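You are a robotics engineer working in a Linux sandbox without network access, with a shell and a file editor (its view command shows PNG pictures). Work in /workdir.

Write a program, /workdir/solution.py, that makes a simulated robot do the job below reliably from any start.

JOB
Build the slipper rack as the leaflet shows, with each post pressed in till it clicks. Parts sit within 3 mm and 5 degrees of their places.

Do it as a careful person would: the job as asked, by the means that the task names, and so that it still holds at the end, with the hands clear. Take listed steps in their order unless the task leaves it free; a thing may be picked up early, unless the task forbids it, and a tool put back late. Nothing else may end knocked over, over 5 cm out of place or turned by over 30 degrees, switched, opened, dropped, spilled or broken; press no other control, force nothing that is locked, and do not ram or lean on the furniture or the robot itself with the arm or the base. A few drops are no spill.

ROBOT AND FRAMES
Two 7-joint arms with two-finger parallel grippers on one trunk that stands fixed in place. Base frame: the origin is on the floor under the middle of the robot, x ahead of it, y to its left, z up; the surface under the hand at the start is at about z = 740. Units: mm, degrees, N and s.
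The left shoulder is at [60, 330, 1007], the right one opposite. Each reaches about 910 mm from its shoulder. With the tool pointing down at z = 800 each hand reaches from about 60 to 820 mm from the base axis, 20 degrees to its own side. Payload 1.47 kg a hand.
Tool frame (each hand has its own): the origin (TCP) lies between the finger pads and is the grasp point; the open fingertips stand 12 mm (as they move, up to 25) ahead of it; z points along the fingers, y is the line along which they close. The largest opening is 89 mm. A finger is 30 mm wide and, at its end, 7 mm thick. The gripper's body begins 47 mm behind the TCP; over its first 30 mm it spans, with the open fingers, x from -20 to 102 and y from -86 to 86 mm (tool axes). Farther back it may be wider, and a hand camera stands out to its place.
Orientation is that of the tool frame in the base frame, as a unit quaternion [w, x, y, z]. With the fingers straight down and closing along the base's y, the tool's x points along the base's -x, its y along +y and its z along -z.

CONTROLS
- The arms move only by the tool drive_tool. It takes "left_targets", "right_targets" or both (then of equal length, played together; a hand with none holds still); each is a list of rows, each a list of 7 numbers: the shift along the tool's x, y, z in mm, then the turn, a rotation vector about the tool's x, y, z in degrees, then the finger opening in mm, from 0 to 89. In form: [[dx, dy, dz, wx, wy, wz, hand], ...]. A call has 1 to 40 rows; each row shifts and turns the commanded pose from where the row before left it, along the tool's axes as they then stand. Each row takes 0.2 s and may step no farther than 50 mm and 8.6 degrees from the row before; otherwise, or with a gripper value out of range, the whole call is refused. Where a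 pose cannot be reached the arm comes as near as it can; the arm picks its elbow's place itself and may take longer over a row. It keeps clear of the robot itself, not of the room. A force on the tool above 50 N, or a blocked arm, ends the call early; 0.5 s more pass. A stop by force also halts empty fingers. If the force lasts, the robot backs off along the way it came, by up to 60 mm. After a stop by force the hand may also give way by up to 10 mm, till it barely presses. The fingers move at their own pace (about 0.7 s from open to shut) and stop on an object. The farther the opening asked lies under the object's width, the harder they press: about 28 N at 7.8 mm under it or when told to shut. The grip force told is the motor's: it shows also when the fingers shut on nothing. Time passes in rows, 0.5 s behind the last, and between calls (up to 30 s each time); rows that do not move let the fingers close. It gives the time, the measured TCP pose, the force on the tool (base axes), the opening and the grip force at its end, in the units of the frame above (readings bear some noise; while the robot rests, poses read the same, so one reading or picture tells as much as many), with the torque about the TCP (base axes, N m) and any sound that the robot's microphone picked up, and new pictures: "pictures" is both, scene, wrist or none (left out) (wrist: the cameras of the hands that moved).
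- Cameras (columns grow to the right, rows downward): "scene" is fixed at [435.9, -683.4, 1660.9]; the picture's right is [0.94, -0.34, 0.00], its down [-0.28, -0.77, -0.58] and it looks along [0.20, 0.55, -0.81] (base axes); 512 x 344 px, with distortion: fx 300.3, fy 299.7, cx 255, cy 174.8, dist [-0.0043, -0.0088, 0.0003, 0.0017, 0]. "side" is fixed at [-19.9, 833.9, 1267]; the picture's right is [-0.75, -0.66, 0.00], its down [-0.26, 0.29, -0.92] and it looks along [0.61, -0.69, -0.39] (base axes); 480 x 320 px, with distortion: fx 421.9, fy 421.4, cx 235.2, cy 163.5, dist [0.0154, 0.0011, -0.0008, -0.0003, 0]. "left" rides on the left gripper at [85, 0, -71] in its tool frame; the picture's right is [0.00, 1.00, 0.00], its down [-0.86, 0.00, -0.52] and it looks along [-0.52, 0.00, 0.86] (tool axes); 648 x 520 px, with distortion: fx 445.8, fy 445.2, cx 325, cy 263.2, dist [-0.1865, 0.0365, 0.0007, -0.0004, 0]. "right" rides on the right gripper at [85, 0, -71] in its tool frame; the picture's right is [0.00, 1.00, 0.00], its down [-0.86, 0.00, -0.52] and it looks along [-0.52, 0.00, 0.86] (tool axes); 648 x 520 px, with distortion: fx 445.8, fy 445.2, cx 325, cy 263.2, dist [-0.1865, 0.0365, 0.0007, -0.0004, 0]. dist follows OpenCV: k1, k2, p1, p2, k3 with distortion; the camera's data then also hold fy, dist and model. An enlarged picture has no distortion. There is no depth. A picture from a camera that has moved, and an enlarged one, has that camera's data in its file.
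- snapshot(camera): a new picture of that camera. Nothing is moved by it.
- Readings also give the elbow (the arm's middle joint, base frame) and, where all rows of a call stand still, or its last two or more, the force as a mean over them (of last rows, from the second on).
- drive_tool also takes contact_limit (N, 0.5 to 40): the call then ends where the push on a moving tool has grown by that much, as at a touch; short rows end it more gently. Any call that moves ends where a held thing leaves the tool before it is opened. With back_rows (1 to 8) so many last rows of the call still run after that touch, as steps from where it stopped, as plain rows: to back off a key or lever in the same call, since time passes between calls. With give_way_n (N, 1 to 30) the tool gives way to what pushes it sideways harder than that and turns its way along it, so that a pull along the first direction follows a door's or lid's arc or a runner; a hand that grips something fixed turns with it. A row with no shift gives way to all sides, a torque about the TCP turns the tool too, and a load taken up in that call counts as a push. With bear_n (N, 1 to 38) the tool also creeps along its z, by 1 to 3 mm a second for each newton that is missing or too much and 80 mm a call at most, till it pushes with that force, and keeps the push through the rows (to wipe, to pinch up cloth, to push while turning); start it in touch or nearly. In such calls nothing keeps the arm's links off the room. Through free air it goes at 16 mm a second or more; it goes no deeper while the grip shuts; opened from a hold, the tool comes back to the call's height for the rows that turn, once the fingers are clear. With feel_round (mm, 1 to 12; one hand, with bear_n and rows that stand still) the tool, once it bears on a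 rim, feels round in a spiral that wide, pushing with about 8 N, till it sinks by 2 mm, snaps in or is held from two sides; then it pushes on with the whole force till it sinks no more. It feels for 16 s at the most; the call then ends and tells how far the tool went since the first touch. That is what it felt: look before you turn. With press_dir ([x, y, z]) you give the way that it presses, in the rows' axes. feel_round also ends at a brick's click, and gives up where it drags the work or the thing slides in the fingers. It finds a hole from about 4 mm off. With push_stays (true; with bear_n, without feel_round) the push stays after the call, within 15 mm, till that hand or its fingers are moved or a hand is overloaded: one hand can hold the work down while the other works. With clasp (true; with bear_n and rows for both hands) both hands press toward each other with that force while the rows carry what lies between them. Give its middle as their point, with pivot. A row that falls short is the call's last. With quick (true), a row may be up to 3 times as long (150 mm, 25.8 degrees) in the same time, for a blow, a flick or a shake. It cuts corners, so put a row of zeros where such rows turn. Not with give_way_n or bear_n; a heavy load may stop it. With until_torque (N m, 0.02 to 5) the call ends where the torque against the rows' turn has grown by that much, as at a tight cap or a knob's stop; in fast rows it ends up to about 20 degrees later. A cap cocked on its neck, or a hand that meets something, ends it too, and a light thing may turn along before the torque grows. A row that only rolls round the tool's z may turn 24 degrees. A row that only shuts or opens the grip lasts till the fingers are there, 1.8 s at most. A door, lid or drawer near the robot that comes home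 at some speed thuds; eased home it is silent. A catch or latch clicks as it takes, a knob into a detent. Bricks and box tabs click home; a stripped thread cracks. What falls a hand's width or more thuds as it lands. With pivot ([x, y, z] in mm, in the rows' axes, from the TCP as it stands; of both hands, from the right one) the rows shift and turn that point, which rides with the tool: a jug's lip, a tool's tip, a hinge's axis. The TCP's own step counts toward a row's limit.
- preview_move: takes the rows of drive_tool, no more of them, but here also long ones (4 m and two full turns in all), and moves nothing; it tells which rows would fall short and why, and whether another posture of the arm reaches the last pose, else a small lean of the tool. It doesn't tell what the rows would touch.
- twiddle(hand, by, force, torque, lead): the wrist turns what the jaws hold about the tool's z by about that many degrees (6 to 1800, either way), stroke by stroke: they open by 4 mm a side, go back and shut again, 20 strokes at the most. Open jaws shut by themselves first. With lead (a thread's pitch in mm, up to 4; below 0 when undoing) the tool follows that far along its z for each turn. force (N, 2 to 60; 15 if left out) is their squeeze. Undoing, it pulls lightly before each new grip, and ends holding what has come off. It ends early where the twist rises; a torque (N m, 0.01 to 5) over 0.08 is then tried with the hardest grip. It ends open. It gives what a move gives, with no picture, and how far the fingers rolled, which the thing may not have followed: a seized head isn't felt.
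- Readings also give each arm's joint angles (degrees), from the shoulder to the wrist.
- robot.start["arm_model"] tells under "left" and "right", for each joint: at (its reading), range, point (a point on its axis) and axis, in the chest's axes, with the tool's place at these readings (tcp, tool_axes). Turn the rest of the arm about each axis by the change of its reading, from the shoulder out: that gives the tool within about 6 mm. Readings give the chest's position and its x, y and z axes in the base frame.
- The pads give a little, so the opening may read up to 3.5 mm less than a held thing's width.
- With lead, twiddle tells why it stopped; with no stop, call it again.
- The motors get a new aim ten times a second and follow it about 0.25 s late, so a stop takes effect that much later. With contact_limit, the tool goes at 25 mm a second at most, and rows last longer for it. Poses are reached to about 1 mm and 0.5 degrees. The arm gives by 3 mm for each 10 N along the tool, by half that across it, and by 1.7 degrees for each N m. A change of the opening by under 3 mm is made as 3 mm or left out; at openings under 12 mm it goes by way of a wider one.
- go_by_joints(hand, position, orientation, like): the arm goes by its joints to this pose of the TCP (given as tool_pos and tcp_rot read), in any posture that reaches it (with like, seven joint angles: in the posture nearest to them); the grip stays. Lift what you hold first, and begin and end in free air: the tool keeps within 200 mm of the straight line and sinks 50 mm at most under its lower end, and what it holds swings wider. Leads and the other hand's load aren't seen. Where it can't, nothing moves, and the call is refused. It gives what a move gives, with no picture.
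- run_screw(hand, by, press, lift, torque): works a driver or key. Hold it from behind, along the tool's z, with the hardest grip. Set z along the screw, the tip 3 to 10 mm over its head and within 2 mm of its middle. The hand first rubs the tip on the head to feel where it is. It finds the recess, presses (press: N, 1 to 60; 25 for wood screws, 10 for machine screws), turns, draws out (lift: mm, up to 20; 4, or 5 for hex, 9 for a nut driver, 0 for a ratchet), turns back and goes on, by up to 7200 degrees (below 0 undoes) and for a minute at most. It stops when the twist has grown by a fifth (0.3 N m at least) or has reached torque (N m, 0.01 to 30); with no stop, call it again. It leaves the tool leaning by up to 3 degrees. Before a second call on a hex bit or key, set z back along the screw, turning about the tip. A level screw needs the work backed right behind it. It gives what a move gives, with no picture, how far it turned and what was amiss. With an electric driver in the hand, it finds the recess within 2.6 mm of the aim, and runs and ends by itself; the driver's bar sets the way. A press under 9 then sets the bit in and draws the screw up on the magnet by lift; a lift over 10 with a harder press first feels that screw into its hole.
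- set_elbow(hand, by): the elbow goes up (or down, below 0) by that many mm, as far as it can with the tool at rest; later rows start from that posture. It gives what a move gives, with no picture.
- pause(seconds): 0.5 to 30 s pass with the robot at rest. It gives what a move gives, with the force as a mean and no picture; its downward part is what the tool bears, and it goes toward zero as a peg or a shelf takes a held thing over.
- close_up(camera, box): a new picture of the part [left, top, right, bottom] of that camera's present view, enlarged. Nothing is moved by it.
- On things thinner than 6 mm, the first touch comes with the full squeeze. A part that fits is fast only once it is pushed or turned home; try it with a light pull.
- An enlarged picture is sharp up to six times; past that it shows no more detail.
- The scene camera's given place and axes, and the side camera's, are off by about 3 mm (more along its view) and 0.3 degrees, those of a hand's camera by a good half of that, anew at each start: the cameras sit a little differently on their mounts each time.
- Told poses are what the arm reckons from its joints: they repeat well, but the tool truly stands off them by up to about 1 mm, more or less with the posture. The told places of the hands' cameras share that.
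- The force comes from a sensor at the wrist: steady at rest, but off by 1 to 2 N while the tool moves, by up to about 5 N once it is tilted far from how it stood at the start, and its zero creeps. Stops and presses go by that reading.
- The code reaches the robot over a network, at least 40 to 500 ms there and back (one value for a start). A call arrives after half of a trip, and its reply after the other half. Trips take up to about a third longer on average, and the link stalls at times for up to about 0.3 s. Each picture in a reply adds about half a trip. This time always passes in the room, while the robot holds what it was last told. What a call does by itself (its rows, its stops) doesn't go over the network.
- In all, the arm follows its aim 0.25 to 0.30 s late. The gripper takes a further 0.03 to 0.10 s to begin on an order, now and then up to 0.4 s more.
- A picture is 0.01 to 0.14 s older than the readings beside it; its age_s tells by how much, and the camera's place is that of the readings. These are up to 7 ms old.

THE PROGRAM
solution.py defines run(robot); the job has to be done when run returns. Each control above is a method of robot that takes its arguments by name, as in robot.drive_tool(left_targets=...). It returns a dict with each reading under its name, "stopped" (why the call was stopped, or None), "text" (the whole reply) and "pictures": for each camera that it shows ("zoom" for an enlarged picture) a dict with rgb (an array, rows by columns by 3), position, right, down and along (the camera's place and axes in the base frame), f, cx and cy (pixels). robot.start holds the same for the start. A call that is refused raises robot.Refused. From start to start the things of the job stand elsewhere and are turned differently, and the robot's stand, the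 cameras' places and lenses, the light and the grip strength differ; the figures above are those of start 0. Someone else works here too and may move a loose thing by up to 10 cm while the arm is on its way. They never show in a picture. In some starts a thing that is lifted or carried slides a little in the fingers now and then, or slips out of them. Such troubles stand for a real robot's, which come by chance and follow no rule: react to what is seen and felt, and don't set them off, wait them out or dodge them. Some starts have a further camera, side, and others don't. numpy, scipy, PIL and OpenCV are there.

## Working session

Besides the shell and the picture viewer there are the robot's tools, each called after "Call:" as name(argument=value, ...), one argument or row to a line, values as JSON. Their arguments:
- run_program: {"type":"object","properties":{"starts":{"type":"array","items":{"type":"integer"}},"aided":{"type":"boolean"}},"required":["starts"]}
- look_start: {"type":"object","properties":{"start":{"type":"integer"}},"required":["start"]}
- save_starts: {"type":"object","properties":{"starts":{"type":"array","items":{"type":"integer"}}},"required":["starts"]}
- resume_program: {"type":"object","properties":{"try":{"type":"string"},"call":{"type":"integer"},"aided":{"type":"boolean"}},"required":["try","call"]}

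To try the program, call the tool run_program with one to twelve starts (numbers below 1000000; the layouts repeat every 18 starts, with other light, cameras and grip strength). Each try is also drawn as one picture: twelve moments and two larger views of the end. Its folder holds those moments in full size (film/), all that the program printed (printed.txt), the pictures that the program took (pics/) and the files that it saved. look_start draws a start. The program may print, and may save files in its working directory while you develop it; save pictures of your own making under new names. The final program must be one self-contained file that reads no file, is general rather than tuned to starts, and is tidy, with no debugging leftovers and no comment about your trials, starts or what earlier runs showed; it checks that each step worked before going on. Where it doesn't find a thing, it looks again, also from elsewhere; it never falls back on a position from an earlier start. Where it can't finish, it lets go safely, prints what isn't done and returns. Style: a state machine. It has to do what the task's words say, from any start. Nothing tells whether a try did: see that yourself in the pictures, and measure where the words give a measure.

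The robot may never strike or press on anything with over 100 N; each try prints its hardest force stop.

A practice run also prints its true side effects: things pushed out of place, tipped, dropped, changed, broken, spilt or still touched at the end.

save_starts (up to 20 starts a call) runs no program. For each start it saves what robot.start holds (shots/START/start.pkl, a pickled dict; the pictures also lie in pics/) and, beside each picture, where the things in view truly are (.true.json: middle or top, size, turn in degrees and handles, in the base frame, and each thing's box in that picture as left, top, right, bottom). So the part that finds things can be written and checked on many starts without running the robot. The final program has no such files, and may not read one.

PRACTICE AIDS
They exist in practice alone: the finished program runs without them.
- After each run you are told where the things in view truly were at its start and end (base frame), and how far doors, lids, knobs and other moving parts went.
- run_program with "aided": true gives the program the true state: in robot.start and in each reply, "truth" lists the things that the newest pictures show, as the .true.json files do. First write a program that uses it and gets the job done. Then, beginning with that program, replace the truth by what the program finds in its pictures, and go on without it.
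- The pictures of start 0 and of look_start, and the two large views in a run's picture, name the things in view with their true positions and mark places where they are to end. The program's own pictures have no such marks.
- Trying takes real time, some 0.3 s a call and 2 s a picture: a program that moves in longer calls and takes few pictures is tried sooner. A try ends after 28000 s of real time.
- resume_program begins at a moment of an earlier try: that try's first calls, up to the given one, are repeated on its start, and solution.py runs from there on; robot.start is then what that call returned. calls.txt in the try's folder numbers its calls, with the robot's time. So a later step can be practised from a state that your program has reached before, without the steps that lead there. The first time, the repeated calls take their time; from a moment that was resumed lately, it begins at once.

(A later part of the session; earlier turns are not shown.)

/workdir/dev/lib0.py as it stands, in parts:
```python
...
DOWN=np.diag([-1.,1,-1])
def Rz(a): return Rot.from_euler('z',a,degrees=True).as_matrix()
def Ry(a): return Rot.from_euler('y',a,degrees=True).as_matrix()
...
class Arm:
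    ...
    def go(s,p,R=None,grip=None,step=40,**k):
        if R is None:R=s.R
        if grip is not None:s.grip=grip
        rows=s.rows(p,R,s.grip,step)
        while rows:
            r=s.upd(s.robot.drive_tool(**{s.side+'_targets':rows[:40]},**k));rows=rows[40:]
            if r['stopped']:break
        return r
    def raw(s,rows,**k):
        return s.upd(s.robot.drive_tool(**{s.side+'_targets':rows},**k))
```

View /workdir/v/a.png

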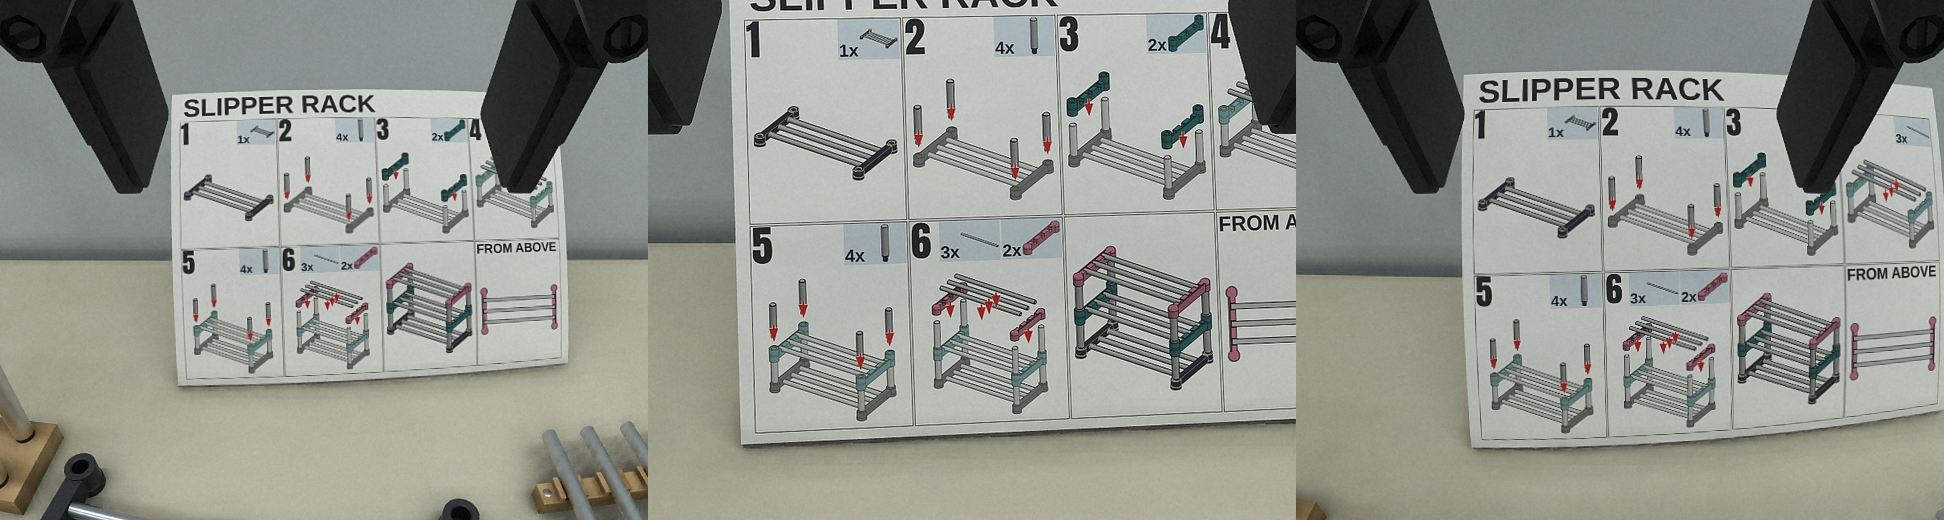

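View /workdir/v/b.png

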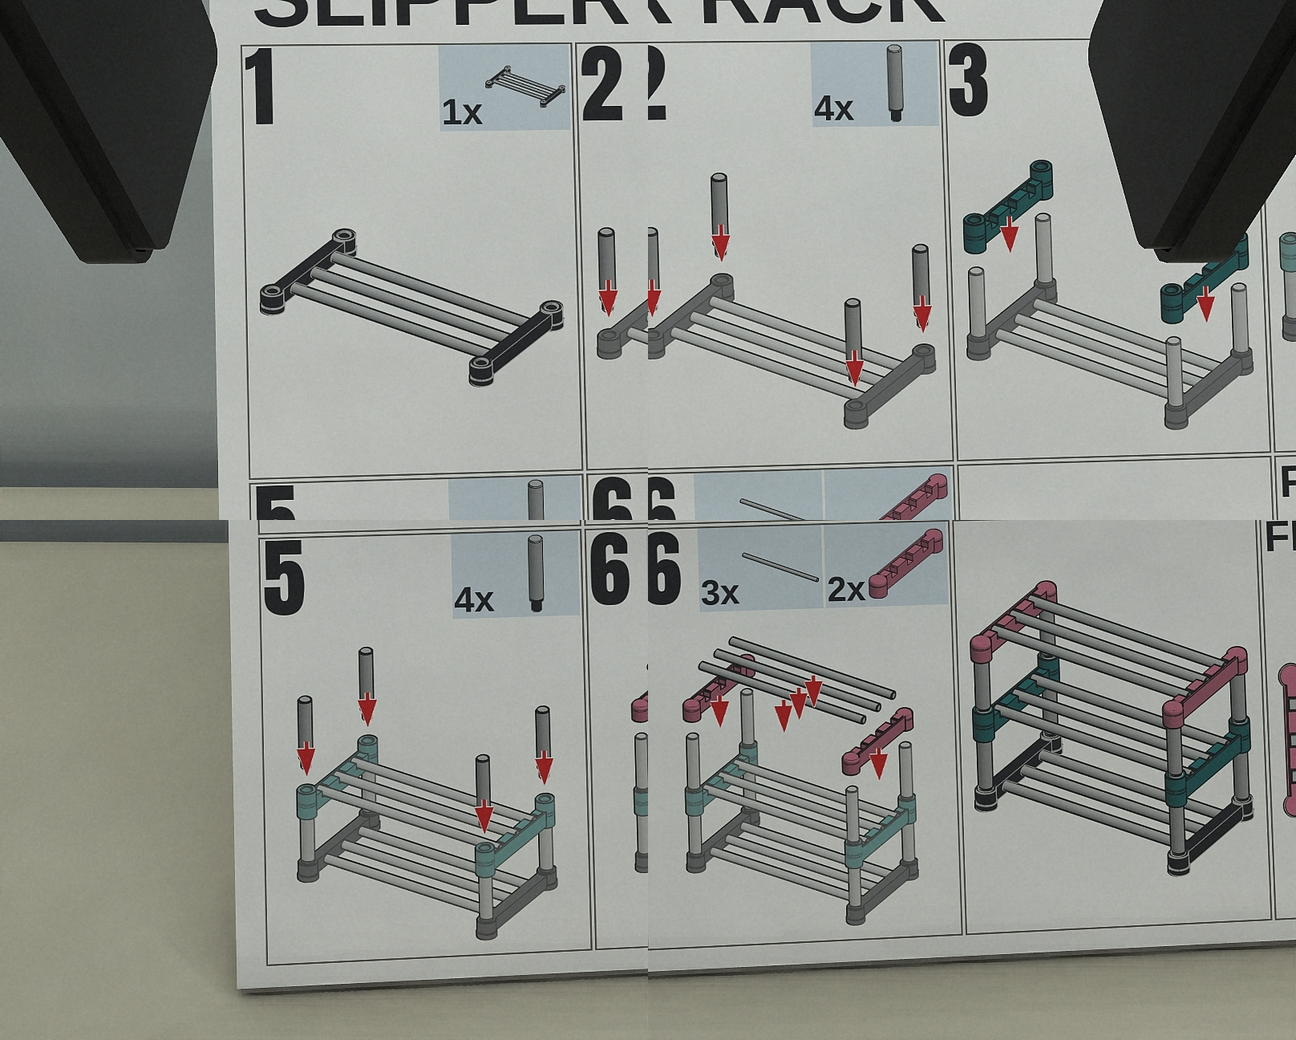

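```bash
cd /workdir; cat >> dev/lib0.py <<'E'
def project(pic,P):
    P=np.atleast_2d(np.array(P,float))-pic['position']
    x=P@pic['right'];y=P@pic['down'];z=P@pic['along'];x=x/z;y=y/z
    if 'dist' in pic:
        k1,k2,p1,p2,k3=pic['dist'];r2=x*x+y*y;g=1+k1*r2+k2*r2*r2+k3*r2**3
        x,y=x*g+2*p1*x*y+p2*(r2+2*x*x),y*g+p1*(r2+2*y*y)+2*p2*x*y
    return np.stack([pic['f']*x+pic['cx'],pic.get('fy',pic['f'])*y+pic['cy']],1)
CAM=np.array([85,0,-71.]);ALONG=np.array([-0.5175,0,0.8557])
def look(arm,target,R,dist,**k):
    p=np.array(target,float)-R@(CAM+ALONG*dist)
    return arm.go(p,R,pictures='wrist',**k)
def zoom(robot,arm,target,half):
    pic=arm.r['pictures'][arm.side];u,v=project(pic,target)[0]
    return robot.close_up(camera=arm.side,box=[int(u-half),int(v-half*.8),int(u+half),int(v+half*.8)])
E
cat dev/lib0.py > solution.py; cat >> solution.py <<'E'
def run(robot):
    R=Arm(robot,'right');L=Arm(robot,'left')
    R.go([400,-330,1050],DOWN)
    def v(t,Rm,d,h):
        r=look(L,t,Rm,d); print(np.round(L.p),r['stopped']); zoom(robot,L,t,h)
    v([405,366,761],Ry(31)@DOWN,300,150)
    v([548,333,754],Ry(31)@DOWN,300,150)
    v([548,333,754],Rz(40)@DOWN,260,170)
    v([405,366,761],DOWN,260,170)
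    v([695,345,790],Ry(-25)@DOWN,300,170)
    v([541,215,766],Ry(31)@DOWN,250,60)
    v([541,215,756],Ry(-15)@DOWN,250,80)
    r=look(R,[575,-295,762],DOWN,400)
    zoom(robot,R,[475,-250,755],100)
E
```

```text
(no output)
```

Call:
run_program(
  starts=[1],
)

```text
start 1: the program ran to its end; ended at 20 s after 17 calls; force stops 0; side effects: none; picture: runs/004_start1/film.png
truly, at the start (base frame, mm): rack base middle [600.0, 58.0, 753.0], turned -96.0 degrees; teal side piece middle [405.0, 366.0, 761.0], turned -7.0 degrees; teal side piece middle [438.0, 96.0, 761.0], turned 164.0 degrees; shelf rod middle [575.0, -196.0, 762.0], turned 90.0 degrees; shelf rod middle [575.0, -234.0, 762.0], turned 90.0 degrees; shelf rod middle [575.0, -276.0, 762.0], turned 90.0 degrees; pink side piece middle [548.0, 333.0, 754.0], turned 40.0 degrees; pink side piece middle [774.0, 475.0, 754.0], turned -98.0 degrees; shelf rod middle [575.0, -316.0, 762.0], turned 90.0 degrees; shelf rod middle [575.0, -354.0, 762.0], turned 90.0 degrees; shelf rod middle [575.0, -394.0, 762.0], turned 90.0 degrees; rack post middle [670.0, 420.0, 799.0], turned -90.0 degrees; rack post middle [670.0, 370.0, 799.0], turned -90.0 degrees; rack post middle [670.0, 320.0, 799.0], turned -90.0 degrees; rack post middle [670.0, 270.0, 799.0], turned -90.0 degrees; rack post middle [720.0, 420.0, 799.0], turned -90.0 degrees
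truly, at the end (base frame, mm): rack base middle [600.0, 58.0, 753.0], turned -96.0 degrees; teal side piece middle [405.0, 366.0, 761.0], turned -7.0 degrees; teal side piece middle [438.0, 96.0, 761.0], turned 164.0 degrees; shelf rod middle [575.0, -196.0, 762.0], turned 90.0 degrees; shelf rod middle [575.0, -234.0, 762.0], turned 90.0 degrees; shelf rod middle [575.0, -276.0, 762.0], turned 90.0 degrees; pink side piece middle [548.0, 333.0, 754.0], turned 40.0 degrees; pink side piece middle [774.0, 475.0, 754.0], turned -98.0 degrees; shelf rod middle [575.0, -316.0, 762.0], turned 90.0 degrees; shelf rod middle [575.0, -354.0, 762.0], turned 90.0 degrees; shelf rod middle [575.0, -394.0, 762.0], turned 90.0 degrees; rack post middle [670.0, 420.0, 799.0], turned -90.0 degrees; rack post middle [670.0, 370.0, 799.0], turned -90.0 degrees; rack post middle [670.0, 320.0, 799.0], turned -90.0 degrees; rack post middle [670.0, 270.0, 799.0], turned -90.0 degrees; rack post middle [720.0, 420.0, 799.0], turned -90.0 degrees
[440. 366. 956.] None
[583. 332. 948.] None
[510. 303. 906.] None
[355. 365. 913.] None
[554. 344. 929.] None
[576. 215. 911.] None
[460. 215. 883.] None
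```

```bash
cd /workdir; cat > mont.py <<'E'
import cv2,sys,numpy as np
# mont.py out cols scale files...
out,cols,sc=sys.argv[1],int(sys.argv[2]),float(sys.argv[3])
ims=[]
for f in sys.argv[4:]:
    i=cv2.imread(f); i=cv2.resize(i,(int(648*sc),int(520*sc)),interpolation=cv2.INTER_AREA)
    cv2.putText(i,f.split('/')[-1][:-4],(3,14),0,.45,(0,255,255),1); ims.append(i)
while len(ims)%cols: ims.append(ims[0]*0)
cv2.imwrite(out,np.vstack([np.hstack(ims[i:i+cols]) for i in range(0,len(ims),cols)]))
E
f=(runs/004_start1/pics/*zoom.png); python3 mont.py v/a.png 2 1 ${f[@]:0:4}; python3 mont.py v/b.png 2 1 ${f[@]:4:4}
```

```text
(no output)
```

View /workdir/v/a.png

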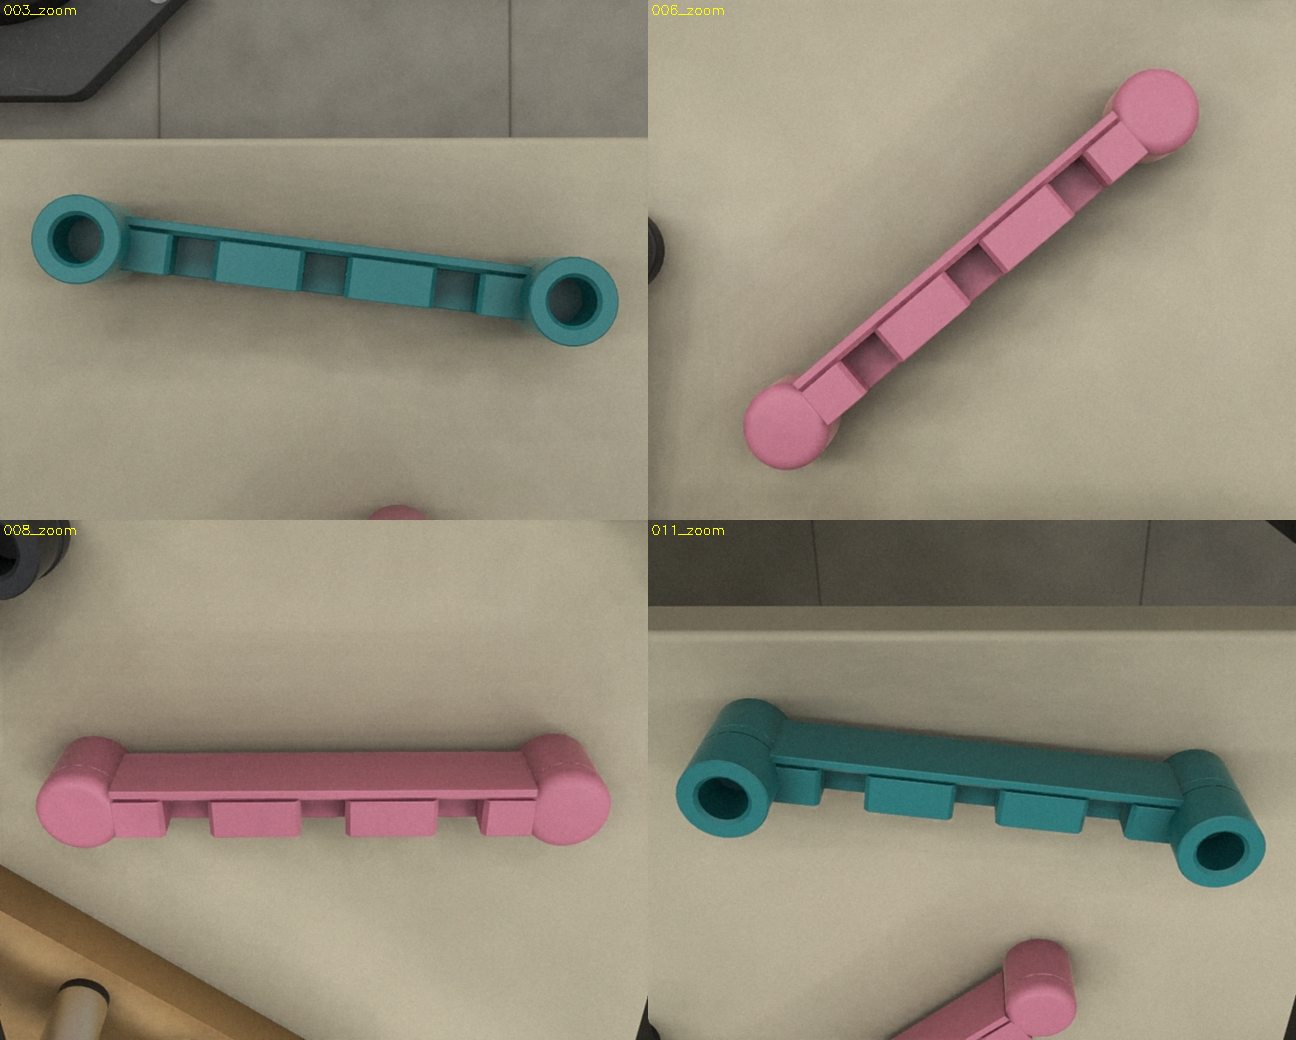

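View /workdir/v/b.png

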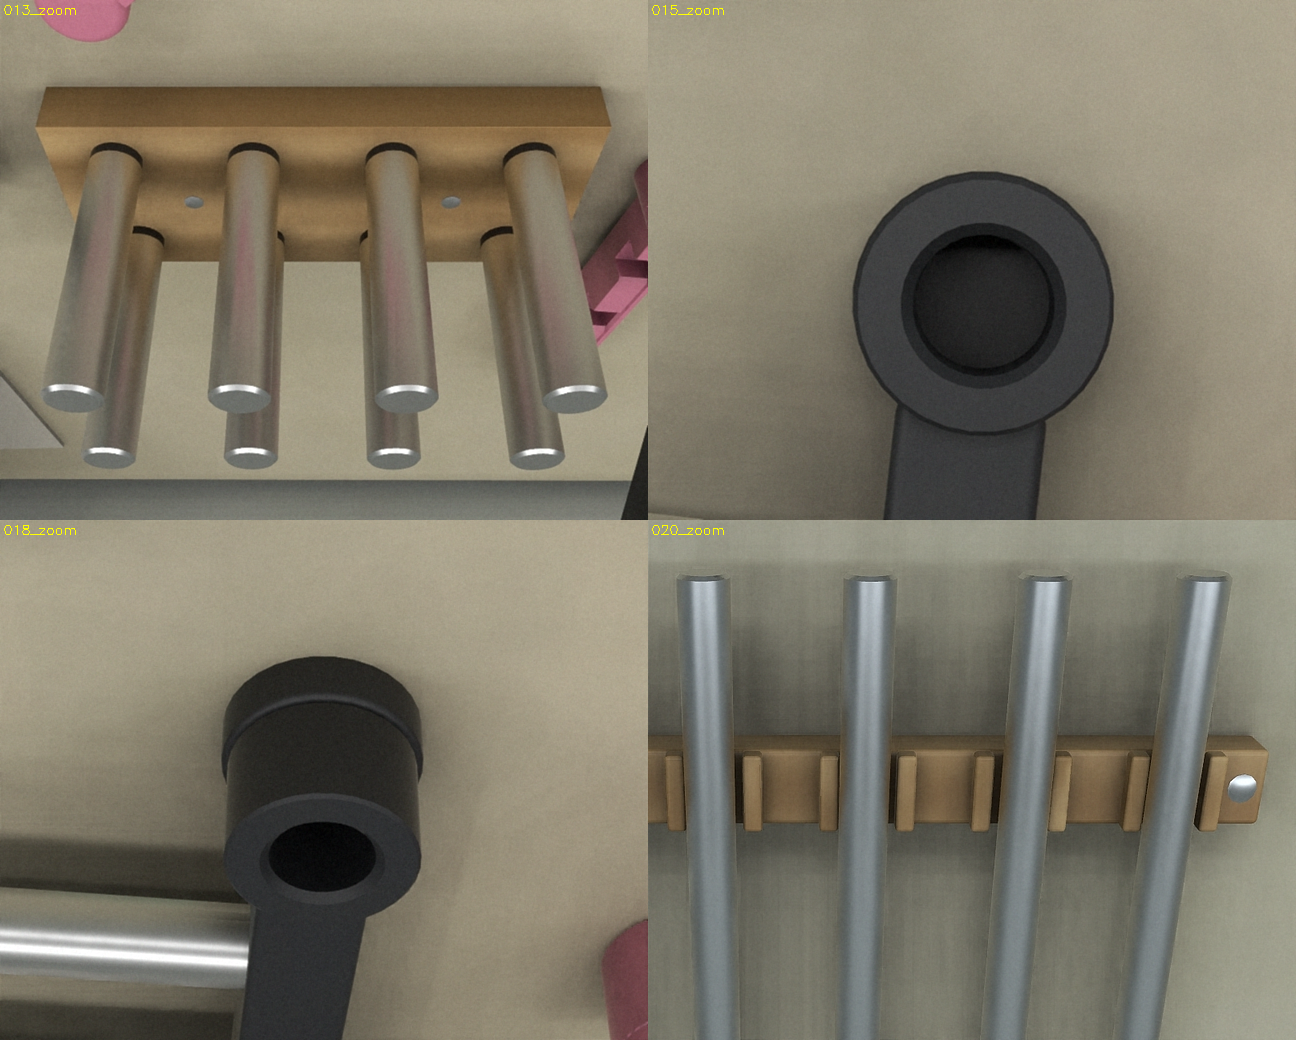

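```bash
cd /workdir; cat > dev/tools.py <<'E'
import json,cv2,numpy as np,sys
sys.path.insert(0,'/workdir/dev')
from lib0 import *
def load(f):
    f=f.replace('.png','')
    d=json.load(open(f+'.json'))
    for k in('position','right','down','along','dist'):
        if k in d:d[k]=np.array(d[k],float)
    d['rgb']=cv2.imread(f+'.png')[:,:,::-1].copy()
    return d
def plane(pic,o,u,v,w,h,s=6,grid=5):
    o,u,v=map(np.array,(o,u,v))
    a=(np.arange(int(w*s))/s-w/2);b=(np.arange(int(h*s))/s-h/2)
    P=o+a[None,:,None]*u+b[:,None,None]*v
    q=project(pic,P.reshape(-1,3)).reshape(len(b),len(a),2).astype(np.float32)
    im=cv2.remap(pic['rgb'],q[...,0],q[...,1],cv2.INTER_CUBIC)[:,:,::-1].copy()
    if grid:
        for x in range(-int(w/2/grid)*grid,int(w/2)+1,grid):
            X=int(round((x+w/2)*s));cv2.line(im,(X,0),(X,12 if x%10==0 else 6),(0,255,255),1)
            if x%10==0: cv2.putText(im,str(x),(X-10,24),0,.4,(0,255,255),1)
            for y in range(-int(h/2/grid)*grid,int(h/2)+1,grid):
                Y=int(round((y+h/2)*s));cv2.circle(im,(X,Y),1,(0,255,255) if x and y else (0,0,255),-1)
    return im
def ray(pic,uv):
    uv=np.array(uv,float)
    K=np.array([[pic['f'],0,pic['cx']],[0,pic.get('fy',pic['f']),pic['cy']],[0,0,1]])
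    n=cv2.undistortPoints(uv.reshape(-1,1,2),K,pic.get('dist',np.zeros(5))).reshape(-1,2)
    d=n[:,:1]*pic['right']+n[:,1:]*pic['down']+pic['along']
    return d/np.linalg.norm(d,axis=1)[:,None]
def onz(pic,uv,z):
    d=ray(pic,uv);return pic['position']+d*((z-pic['position'][2])/d[:,2:])
def tri(obs):
    A=np.zeros((3,3));b=np.zeros(3)
    for pic,uv in obs:
        d=ray(pic,uv)[0];M=np.eye(3)-np.outer(d,d);A+=M;b+=M@pic['position']
    return np.linalg.solve(A,b)
E
python3 - <<'E'
import sys;sys.path.insert(0,'dev')
from tools import *
D='runs/004_start1/pics/'
t1,t2,p1,p2=[load(D+n) for n in('003_zoom','011_zoom','006_zoom','008_zoom')]
print(t1['f'],t1['cx'],t1['cy'],t1['along'],t1['position'])
print('teal boss',tri([(t1,(77,239)),(t2,(723-648,799-520))]),tri([(t1,(574,302)),(t2,(1220-648,851-520))]))
print('teal block corner',tri([(t1,(215,279)),(t2,(865-648,810-520))]),tri([(t1,(346,294)),(t2,(996-648,823-520))]))
print('pink block corner',tri([(p1,(892-648,363)),(p2,(213,836-520))]),tri([(p1,(970-648,300)),(p2,(298,836-520))]))
a=np.radians(-7);b=np.radians(40)
ims=[plane(t1,[405,366,z],[-np.sin(a),np.cos(a),0],[np.cos(a),np.sin(a),0],190,40,8) for z in(782,768)]
ims+=[plane(p1,[548,333,z],[-np.sin(b),np.cos(b),0],[np.cos(b),np.sin(b),0],190,40,8) for z in(765,)]
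cv2.imwrite('v/a.png',np.vstack(ims))
s=load(D+'015_zoom')
c=onz(s,[(983-648,305),(853-648,303),(1113-648,303),(901-648,305),(1066-648,305),(913-648,305),(1054-648,305)],766);print(c)
h=load(D+'013_zoom')
print(onz(h,[(74,401),(239,401),(208,399),(270,399),(406,401),(575,401),(109,460),(537,460)],855))
for z in (756,758,760,762): print(z,onz(h,[(37,127),(611,127),(193,202),(451,202)],z).round(1).tolist())
print(onz(h,[(46,87),(601,87)],740))
E
```

```text
927.7 326.0 262.7 [ 7.5e-03 -6.0e-04 -1.0e+00] [ 403.7  366.  1060.2]
teal boss [398.46312555 290.64505325 781.63498399] [417.77183071 440.32917305 781.23209845]
teal block corner [410.91426691 330.35003549 768.52214456] [415.74221687 371.75405714 768.77103771]
pink block corner [578.4144627  310.3649392  772.13128704] [560.70379666 332.29329066 771.24380715]
[[544.99683961 215.44692439 766.        ]
 [544.80510872 201.98688617 766.        ]
 [544.77420764 228.91532205 766.        ]
 [545.00654007 206.95580292 766.        ]
 [544.98701672 224.04521383 766.        ]
 [545.00512075 208.19818425 766.        ]
 [544.98843715 222.80186249 766.        ]]
[[676.46940655 268.46102656 855.        ]
 [676.2493913  319.07838243 855.        ]
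 [674.81514627 309.75135331 855.        ]
 [674.73419672 328.6380873  855.        ]
 [676.02763733 370.09575189 855.        ]
 [675.80417223 421.50678957 855.        ]
 [727.75229251 268.20675304 855.        ]
 [726.76487689 421.30257295 855.        ]]
756 [[660.7, 242.1, 756.0], [660.9, 448.0, 756.0], [704.5, 292.6, 756.0], [704.4, 396.7, 756.0]]
758 [[658.6, 243.2, 758.0], [658.7, 446.9, 758.0], [701.9, 293.2, 758.0], [701.9, 396.1, 758.0]]
760 [[656.5, 244.2, 760.0], [656.6, 445.9, 760.0], [699.3, 293.7, 760.0], [699.3, 395.6, 760.0]]
762 [[654.3, 245.2, 762.0], [654.5, 444.9, 762.0], [696.8, 294.2, 762.0], [696.7, 395.1, 762.0]]
[[656.63108187 243.47928393 740.        ]
 [656.84064396 446.38177123 740.        ]]
```

View /workdir/v/a.png

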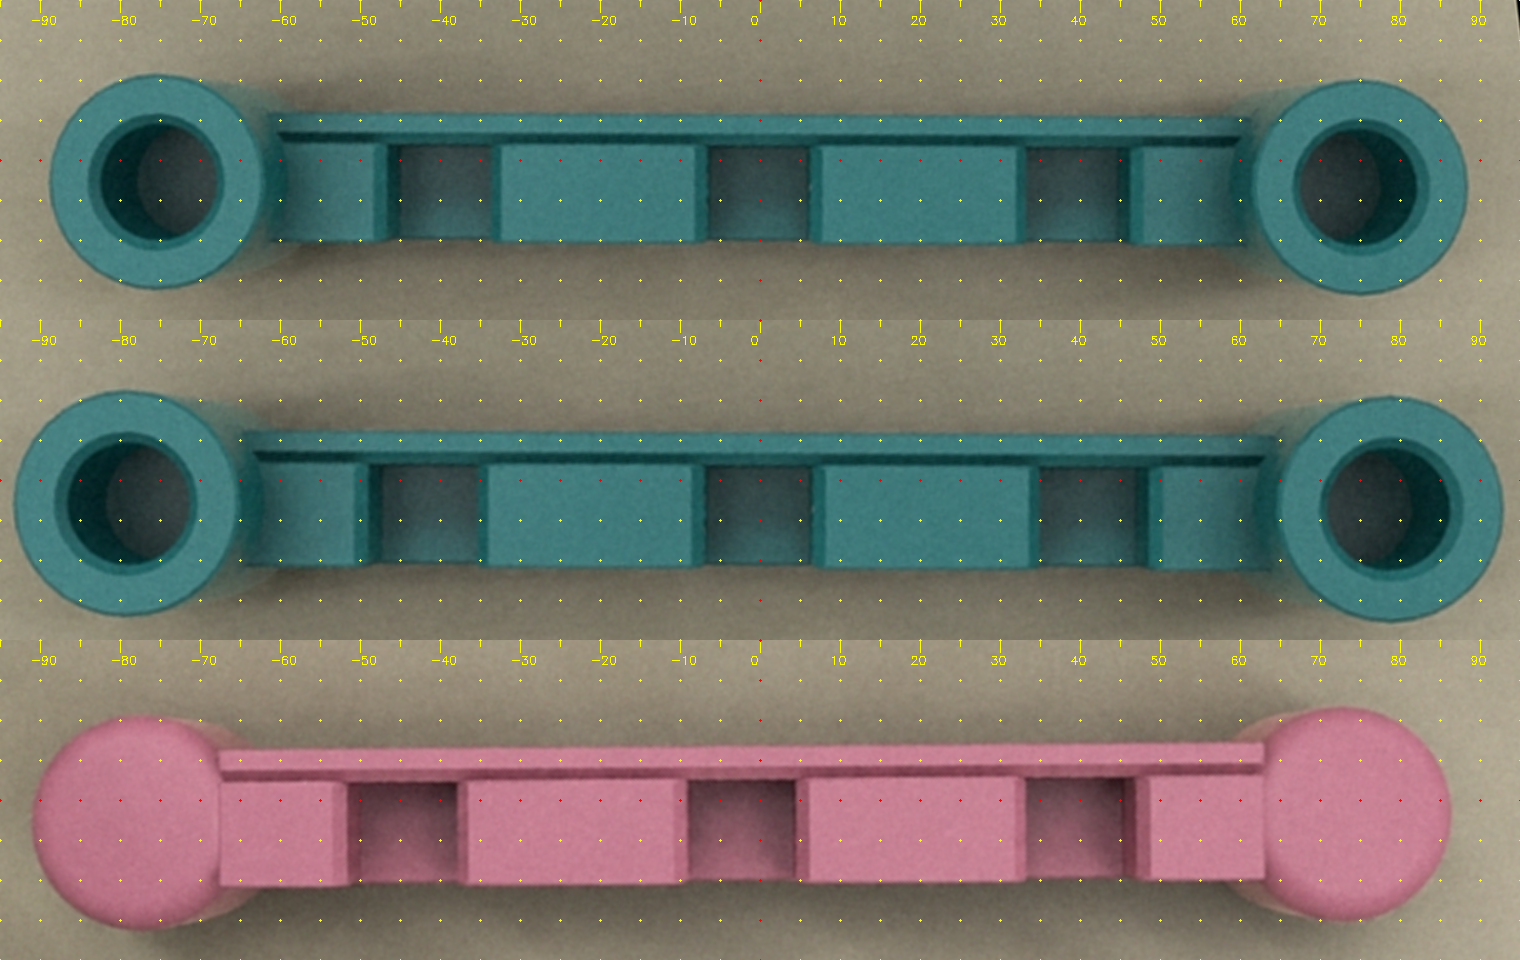

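```bash
cd /workdir; cat >> dev/lib0.py <<'E'
def show(a,tag=''):
    r=a.r;s=a.side
    extra=[l for l in r['text'].split('\n') if not l.startswith(('left_','right_','chest','t:','left joints','right joints'))]
    print(tag,'t',r.get('t'),a.p.round(1).tolist(),'F',r[s+'_contact_force'],'T',r[s+'_torque'],'w',r[s+'_gripper_width'],r[s+'_grasp_force'],r['stopped'] or '',extra or '')
E
cat dev/lib0.py > solution.py; cat >> solution.py <<'E'
def run(robot):
    R=Arm(robot,'right');L=Arm(robot,'left')
    R.go([400,-330,1050],DOWN)
    L.go([670,270,900],DOWN,grip=36,pictures='wrist');show(L)
    L.go([670,270,835],step=15,pictures='wrist');show(L)
    L.raw([[0]*6+[0]],pictures='wrist');L.grip=0;show(L,'grip')
    for i in range(3):
        L.raw([[0,0,-4,0,0,0,0]]);show(L,'lift')
    L.go([670,270,900],DOWN);show(L)
    L.go([541,215,870],DOWN,pictures='both');show(L)
    zoom(robot,L,[541,215,775],80)
    L.go([541,215,861],DOWN,pictures='wrist');show(L)
    for i in range(30):
        r=L.raw([[0,0,1.5,0,0,0,0]]);show(L,'dn')
        if r['stopped'] or abs(r['left_contact_force'][2])>40:break
    print(r.keys())
    L.raw([[0]*6+[40]],pictures='both');show(L);L.grip=40
    L.go([541,215,920],pictures='both')
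E
```

```text
(no output)
```

Call:
run_program(
  starts=[1],
)

```text
start 1: the program ran to its end; ended at 50 s after 43 calls; force stops 0; side effects: none; picture: runs/005_start1/film.png
truly, at the start (base frame, mm): rack base middle [600.0, 58.0, 753.0], turned -96.0 degrees; teal side piece middle [405.0, 366.0, 761.0], turned -7.0 degrees; teal side piece middle [438.0, 96.0, 761.0], turned 164.0 degrees; shelf rod middle [575.0, -196.0, 762.0], turned 90.0 degrees; shelf rod middle [575.0, -234.0, 762.0], turned 90.0 degrees; shelf rod middle [575.0, -276.0, 762.0], turned 90.0 degrees; pink side piece middle [548.0, 333.0, 754.0], turned 40.0 degrees; pink side piece middle [774.0, 475.0, 754.0], turned -98.0 degrees; shelf rod middle [575.0, -316.0, 762.0], turned 90.0 degrees; shelf rod middle [575.0, -354.0, 762.0], turned 90.0 degrees; shelf rod middle [575.0, -394.0, 762.0], turned 90.0 degrees; rack post middle [670.0, 420.0, 799.0], turned -90.0 degrees; rack post middle [670.0, 370.0, 799.0], turned -90.0 degrees; rack post middle [670.0, 320.0, 799.0], turned -90.0 degrees; rack post middle [670.0, 270.0, 799.0], turned -90.0 degrees; rack post middle [720.0, 420.0, 799.0], turned -90.0 degrees
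truly, at the end (base frame, mm): rack base middle [600.0, 58.0, 753.0], turned -96.0 degrees; teal side piece middle [405.0, 366.0, 761.0], turned -7.0 degrees; teal side piece middle [438.0, 96.0, 761.0], turned 164.0 degrees; shelf rod middle [575.0, -196.0, 762.0], turned 90.0 degrees; shelf rod middle [575.0, -234.0, 762.0], turned 90.0 degrees; shelf rod middle [575.0, -276.0, 762.0], turned 90.0 degrees; pink side piece middle [548.0, 333.0, 754.0], turned 40.0 degrees; pink side piece middle [774.0, 475.0, 754.0], turned -98.0 degrees; shelf rod middle [575.0, -316.0, 762.0], turned 90.0 degrees; shelf rod middle [575.0, -354.0, 762.0], turned 90.0 degrees; shelf rod middle [575.0, -394.0, 762.0], turned 90.0 degrees; rack post middle [670.0, 420.0, 799.0], turned -90.0 degrees; rack post middle [670.0, 370.0, 799.0], turned -90.0 degrees; rack post middle [670.0, 320.0, 799.0], turned -90.0 degrees; rack post middle [542.0, 215.0, 805.0], turned -88.0 degrees; rack post middle [720.0, 420.0, 799.0], turned -90.0 degrees
0, 848.7] F [-0.5, 1.0, 0.1] T [0.08, 0.06, 0.0] w 18.9 28.1  
dn t 25.3 [540.4, 215.1, 847.3] F [0.2, 0.4, -0.2] T [0.05, 0.03, 0.0] w 18.9 27.9  
dn t 26.2 [540.6, 215.1, 845.4] F [0.3, 0.4, -0.4] T [0.0, 0.03, 0.0] w 18.9 28.1  
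dn t 27.2 [540.7, 215.3, 844.1] F [0.4, 0.5, -0.3] T [0.01, 0.01, -0.01] w 18.9 28.1  
dn t 28.2 [540.7, 215.2, 842.4] F [-0.1, 0.5, 0.2] T [0.04, 0.03, 0.0] w 18.9 28.2  
dn t 29.1 [540.7, 215.2, 842.3] F [-0.2, 0.4, 2.3] T [0.01, 0.07, 0.0] w 18.9 28.1  
dn t 30.1 [540.9, 215.2, 842.1] F [-1.5, 0.8, 6.2] T [0.04, 0.19, 0.0] w 18.9 27.8  
dn t 31.1 [541.3, 215.4, 842.2] F [-2.0, 1.0, 8.1] T [0.06, 0.22, 0.0] w 18.9 28.0  
dn t 32.0 [541.8, 215.3, 842.1] F [-2.0, 1.8, 10.9] T [0.11, 0.22, 0.0] w 18.9 28.4  
dn t 33.0 [542.6, 215.4, 841.9] F [-2.2, 1.9, 12.5] T [0.14, 0.22, 0.0] w 18.9 28.0  
dn t 34.0 [542.6, 215.5, 841.8] F [-1.8, 1.8, 13.8] T [0.11, 0.22, 0.0] w 18.9 27.8  
dn t 34.9 [543.5, 215.3, 842.0] F [-3.3, 2.2, 17.3] T [0.13, 0.21, -0.01] w 18.9 27.8  
dn t 35.9 [544.0, 215.2, 842.0] F [-3.0, 2.1, 18.6] T [0.14, 0.23, 0.0] w 18.9 27.7  
dn t 36.9 [544.7, 215.0, 841.6] F [-2.7, 2.6, 20.6] T [0.18, 0.22, -0.01] w 18.9 27.8  
dn t 37.8 [543.1, 215.5, 839.5] F [-5.1, 3.1, 20.8] T [0.15, 0.1, -0.01] w 18.9 27.7  ['heard: snap']
dn t 38.8 [543.2, 215.5, 839.5] F [-9.0, 4.1, 24.3] T [0.14, 0.11, -0.01] w 18.9 28.0  
dn t 39.7 [543.5, 215.6, 838.6] F [-9.1, 4.5, 25.7] T [0.13, 0.16, -0.01] w 18.9 28.1  
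dn t 40.7 [543.5, 215.6, 838.5] F [-7.3, 4.0, 26.1] T [0.13, 0.22, -0.02] w 18.9 28.2  
dn t 41.6 [544.3, 215.5, 834.7] F [-4.9, 3.4, 22.2] T [0.14, 0.12, -0.02] w 18.9 27.8  
dn t 42.6 [544.4, 215.5, 834.7] F [-7.6, 4.1, 26.0] T [0.13, 0.18, -0.02] w 18.9 27.4  
dn t 43.6 [544.5, 215.4, 834.2] F [-7.5, 4.0, 26.5] T [0.16, 0.21, -0.01] w 18.9 27.8  
dn t 44.5 [544.7, 215.6, 832.6] F [-5.3, 4.3, 25.9] T [0.17, 0.18, -0.02] w 18.9 27.5  
dn t 45.5 [545.5, 215.5, 830.3] F [-3.8, 4.2, 23.8] T [0.13, 0.17, -0.03] w 18.9 27.5  
dict_keys(['stopped', 'text', 't', 'left_tool_pos', 'left_tcp_rot', 'left_contact_force', 'left_torque', 'left_gripper_width', 'left_grasp_force', 'left_joint angles', 'left_elbow', 'right_tool_pos', 'right_tcp_rot', 'right_contact_force', 'right_torque', 'right_gripper_width', 'right_grasp_force', 'right_joint angles', 'right_elbow', "left joints allow a turn about the tool's z of", 'chest position', 'chest axes', 'pictures'])
 t 47.7 [545.1, 215.5, 830.3] F [0.2, 0.2, -0.1] T [-0.02, 0.02, 0.0] w 39.6 0.1
```

```bash
cd /workdir; head -16 runs/005_start1/printed.txt; ls runs/005_start1/pics/*.png | tr '\n' ' ' | sed 's#runs/005_start1/pics/##g'; f=(runs/005_start1/pics/0[0-9][1-9]_{left,zoom}.png); python3 mont.py v/a.png 3 .8 $(ls runs/005_start1/pics/*{left,zoom}.png | grep -v 000_ | sort)
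```

```text
 t 5.2 [670.2, 270.2, 901.3] F [0.1, 0.0, 0.0] T [0.01, 0.0, -0.01] w 36.0 0.1  
 t 7.1 [669.7, 269.4, 834.5] F [0.1, 0.1, -0.1] T [0.0, 0.01, -0.01] w 36.0 0.1  
grip t 9.1 [670.6, 269.7, 835.2] F [-0.6, 0.1, 2.2] T [0.02, 0.04, -0.01] w 18.9 28.1  
lift t 10.2 [670.5, 269.9, 837.8] F [0.2, 0.0, -0.4] T [0.0, 0.02, -0.01] w 18.9 27.7  
lift t 11.2 [670.2, 270.0, 842.0] F [0.0, -0.1, -0.3] T [0.02, 0.0, -0.01] w 18.9 28.2  
lift t 12.1 [670.0, 270.0, 845.8] F [0.1, 0.1, -0.3] T [-0.01, 0.02, 0.0] w 18.9 27.8  
 t 13.3 [669.7, 269.7, 900.1] F [0.1, 0.0, -0.5] T [0.01, 0.01, -0.01] w 18.9 27.4  
 t 15.0 [541.2, 215.6, 869.9] F [0.0, 0.0, -0.3] T [0.01, 0.0, -0.01] w 18.9 27.5  
 t 16.5 [541.0, 214.7, 860.2] F [0.4, -0.1, -0.3] T [0.01, 0.05, -0.01] w 18.9 28.2  
dn t 17.6 [541.1, 214.7, 858.8] F [0.1, 0.1, -0.4] T [0.01, 0.01, 0.0] w 18.9 28.3  
dn t 18.5 [540.8, 214.6, 857.6] F [0.1, 0.0, -0.2] T [0.01, 0.01, -0.01] w 18.9 28.0  
dn t 19.5 [541.5, 214.9, 856.4] F [1.0, 0.3, 0.8] T [0.06, -0.03, 0.0] w 18.9 27.7  
dn t 20.5 [541.8, 215.3, 855.2] F [1.0, 1.2, 2.5] T [0.09, -0.1, 0.0] w 18.9 27.8  
dn t 21.4 [541.6, 215.2, 855.2] F [1.5, 1.7, 4.0] T [0.13, -0.12, -0.01] w 18.9 27.7  
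dn t 22.4 [540.0, 214.9, 850.4] F [-0.9, 1.1, 0.5] T [0.12, 0.1, 0.0] w 18.9 28.0  
dn t 23.4 [540.4, 214.8, 850.0] F [-0.7, 1.5, 0.2] T [0.12, 0.13, 0.0] w 18.9 28.1  
000_left.png 000_right.png 000_scene.png 000_side.png 002_left.png 004_left.png 005_left.png 011_left.png 011_scene.png 012_zoom.png 013_left.png 049_left.png 049_scene.png 050_left.png 050_scene.png 
```

View /workdir/v/a.png

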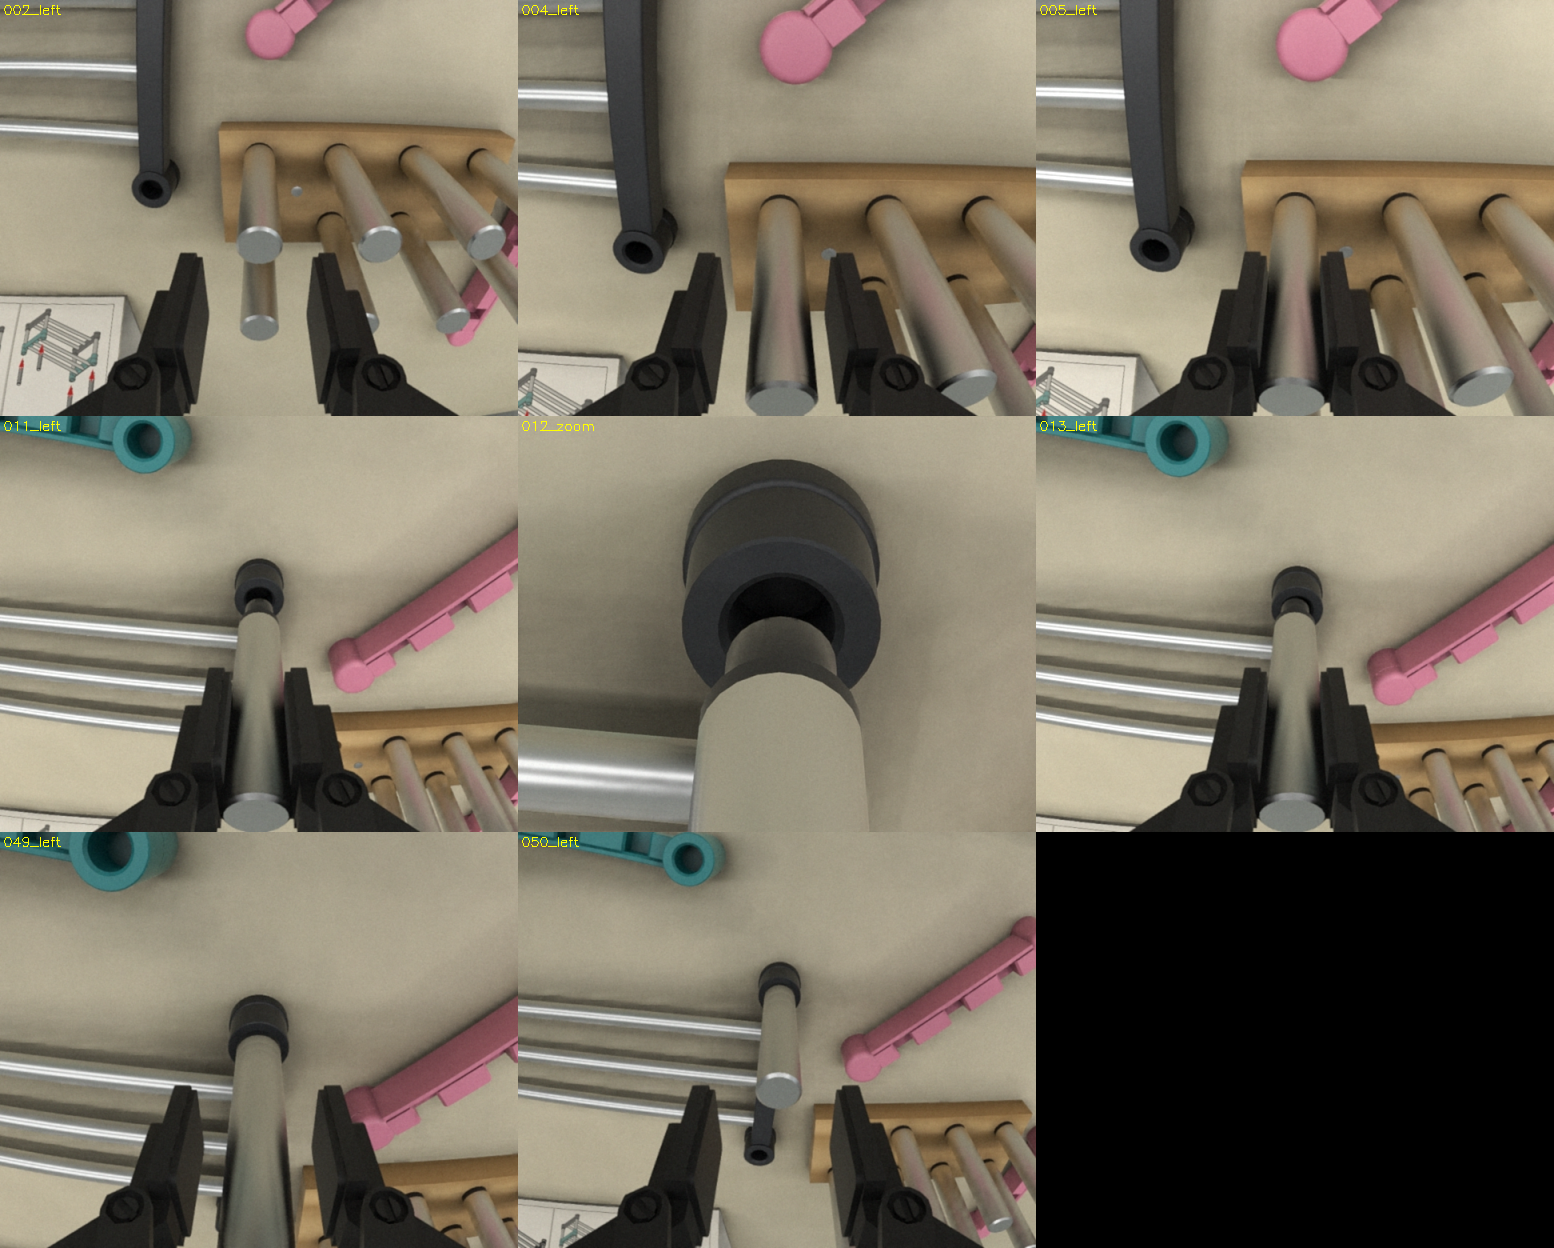

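```bash
cd /workdir; cat dev/lib0.py > solution.py; cat >> solution.py <<'E'
def run(robot):
    R=Arm(robot,'right');L=Arm(robot,'left')
    r=R.go([470,-200,1200],Ry(15)@DOWN,pictures='wrist');show(R)
    r=L.go([520,330,1200],Ry(15)@DOWN,pictures='wrist');show(L)
    L.go([520,200,1000],DOWN)
    # right camera looks along +y at the left gripper
    Rm=Rz(90)@Ry(-59)@DOWN
    look(R,[520,200,1080],Rm,420);show(R);print(R.r['right_joint angles'])
    log=[]
    for yaw,g in((0,89),(0,0),(90,0),(90,20),(90,36),(90,89)):
        L.go([520,200,1000],Rz(yaw)@DOWN,grip=g);L.raw([[0]*6+[g]]*4,pictures='wrist');show(L,str(yaw));print(L.r['left_joint angles'])
        p=robot.snapshot(camera='right')['pictures']['right']
        log.append((L.p,L.R,L.r['left_gripper_width'],p,L.r['pictures']['left']))
    pickle.dump(log,open('grip.pkl','wb'))
E
```

```text
(no output)
```

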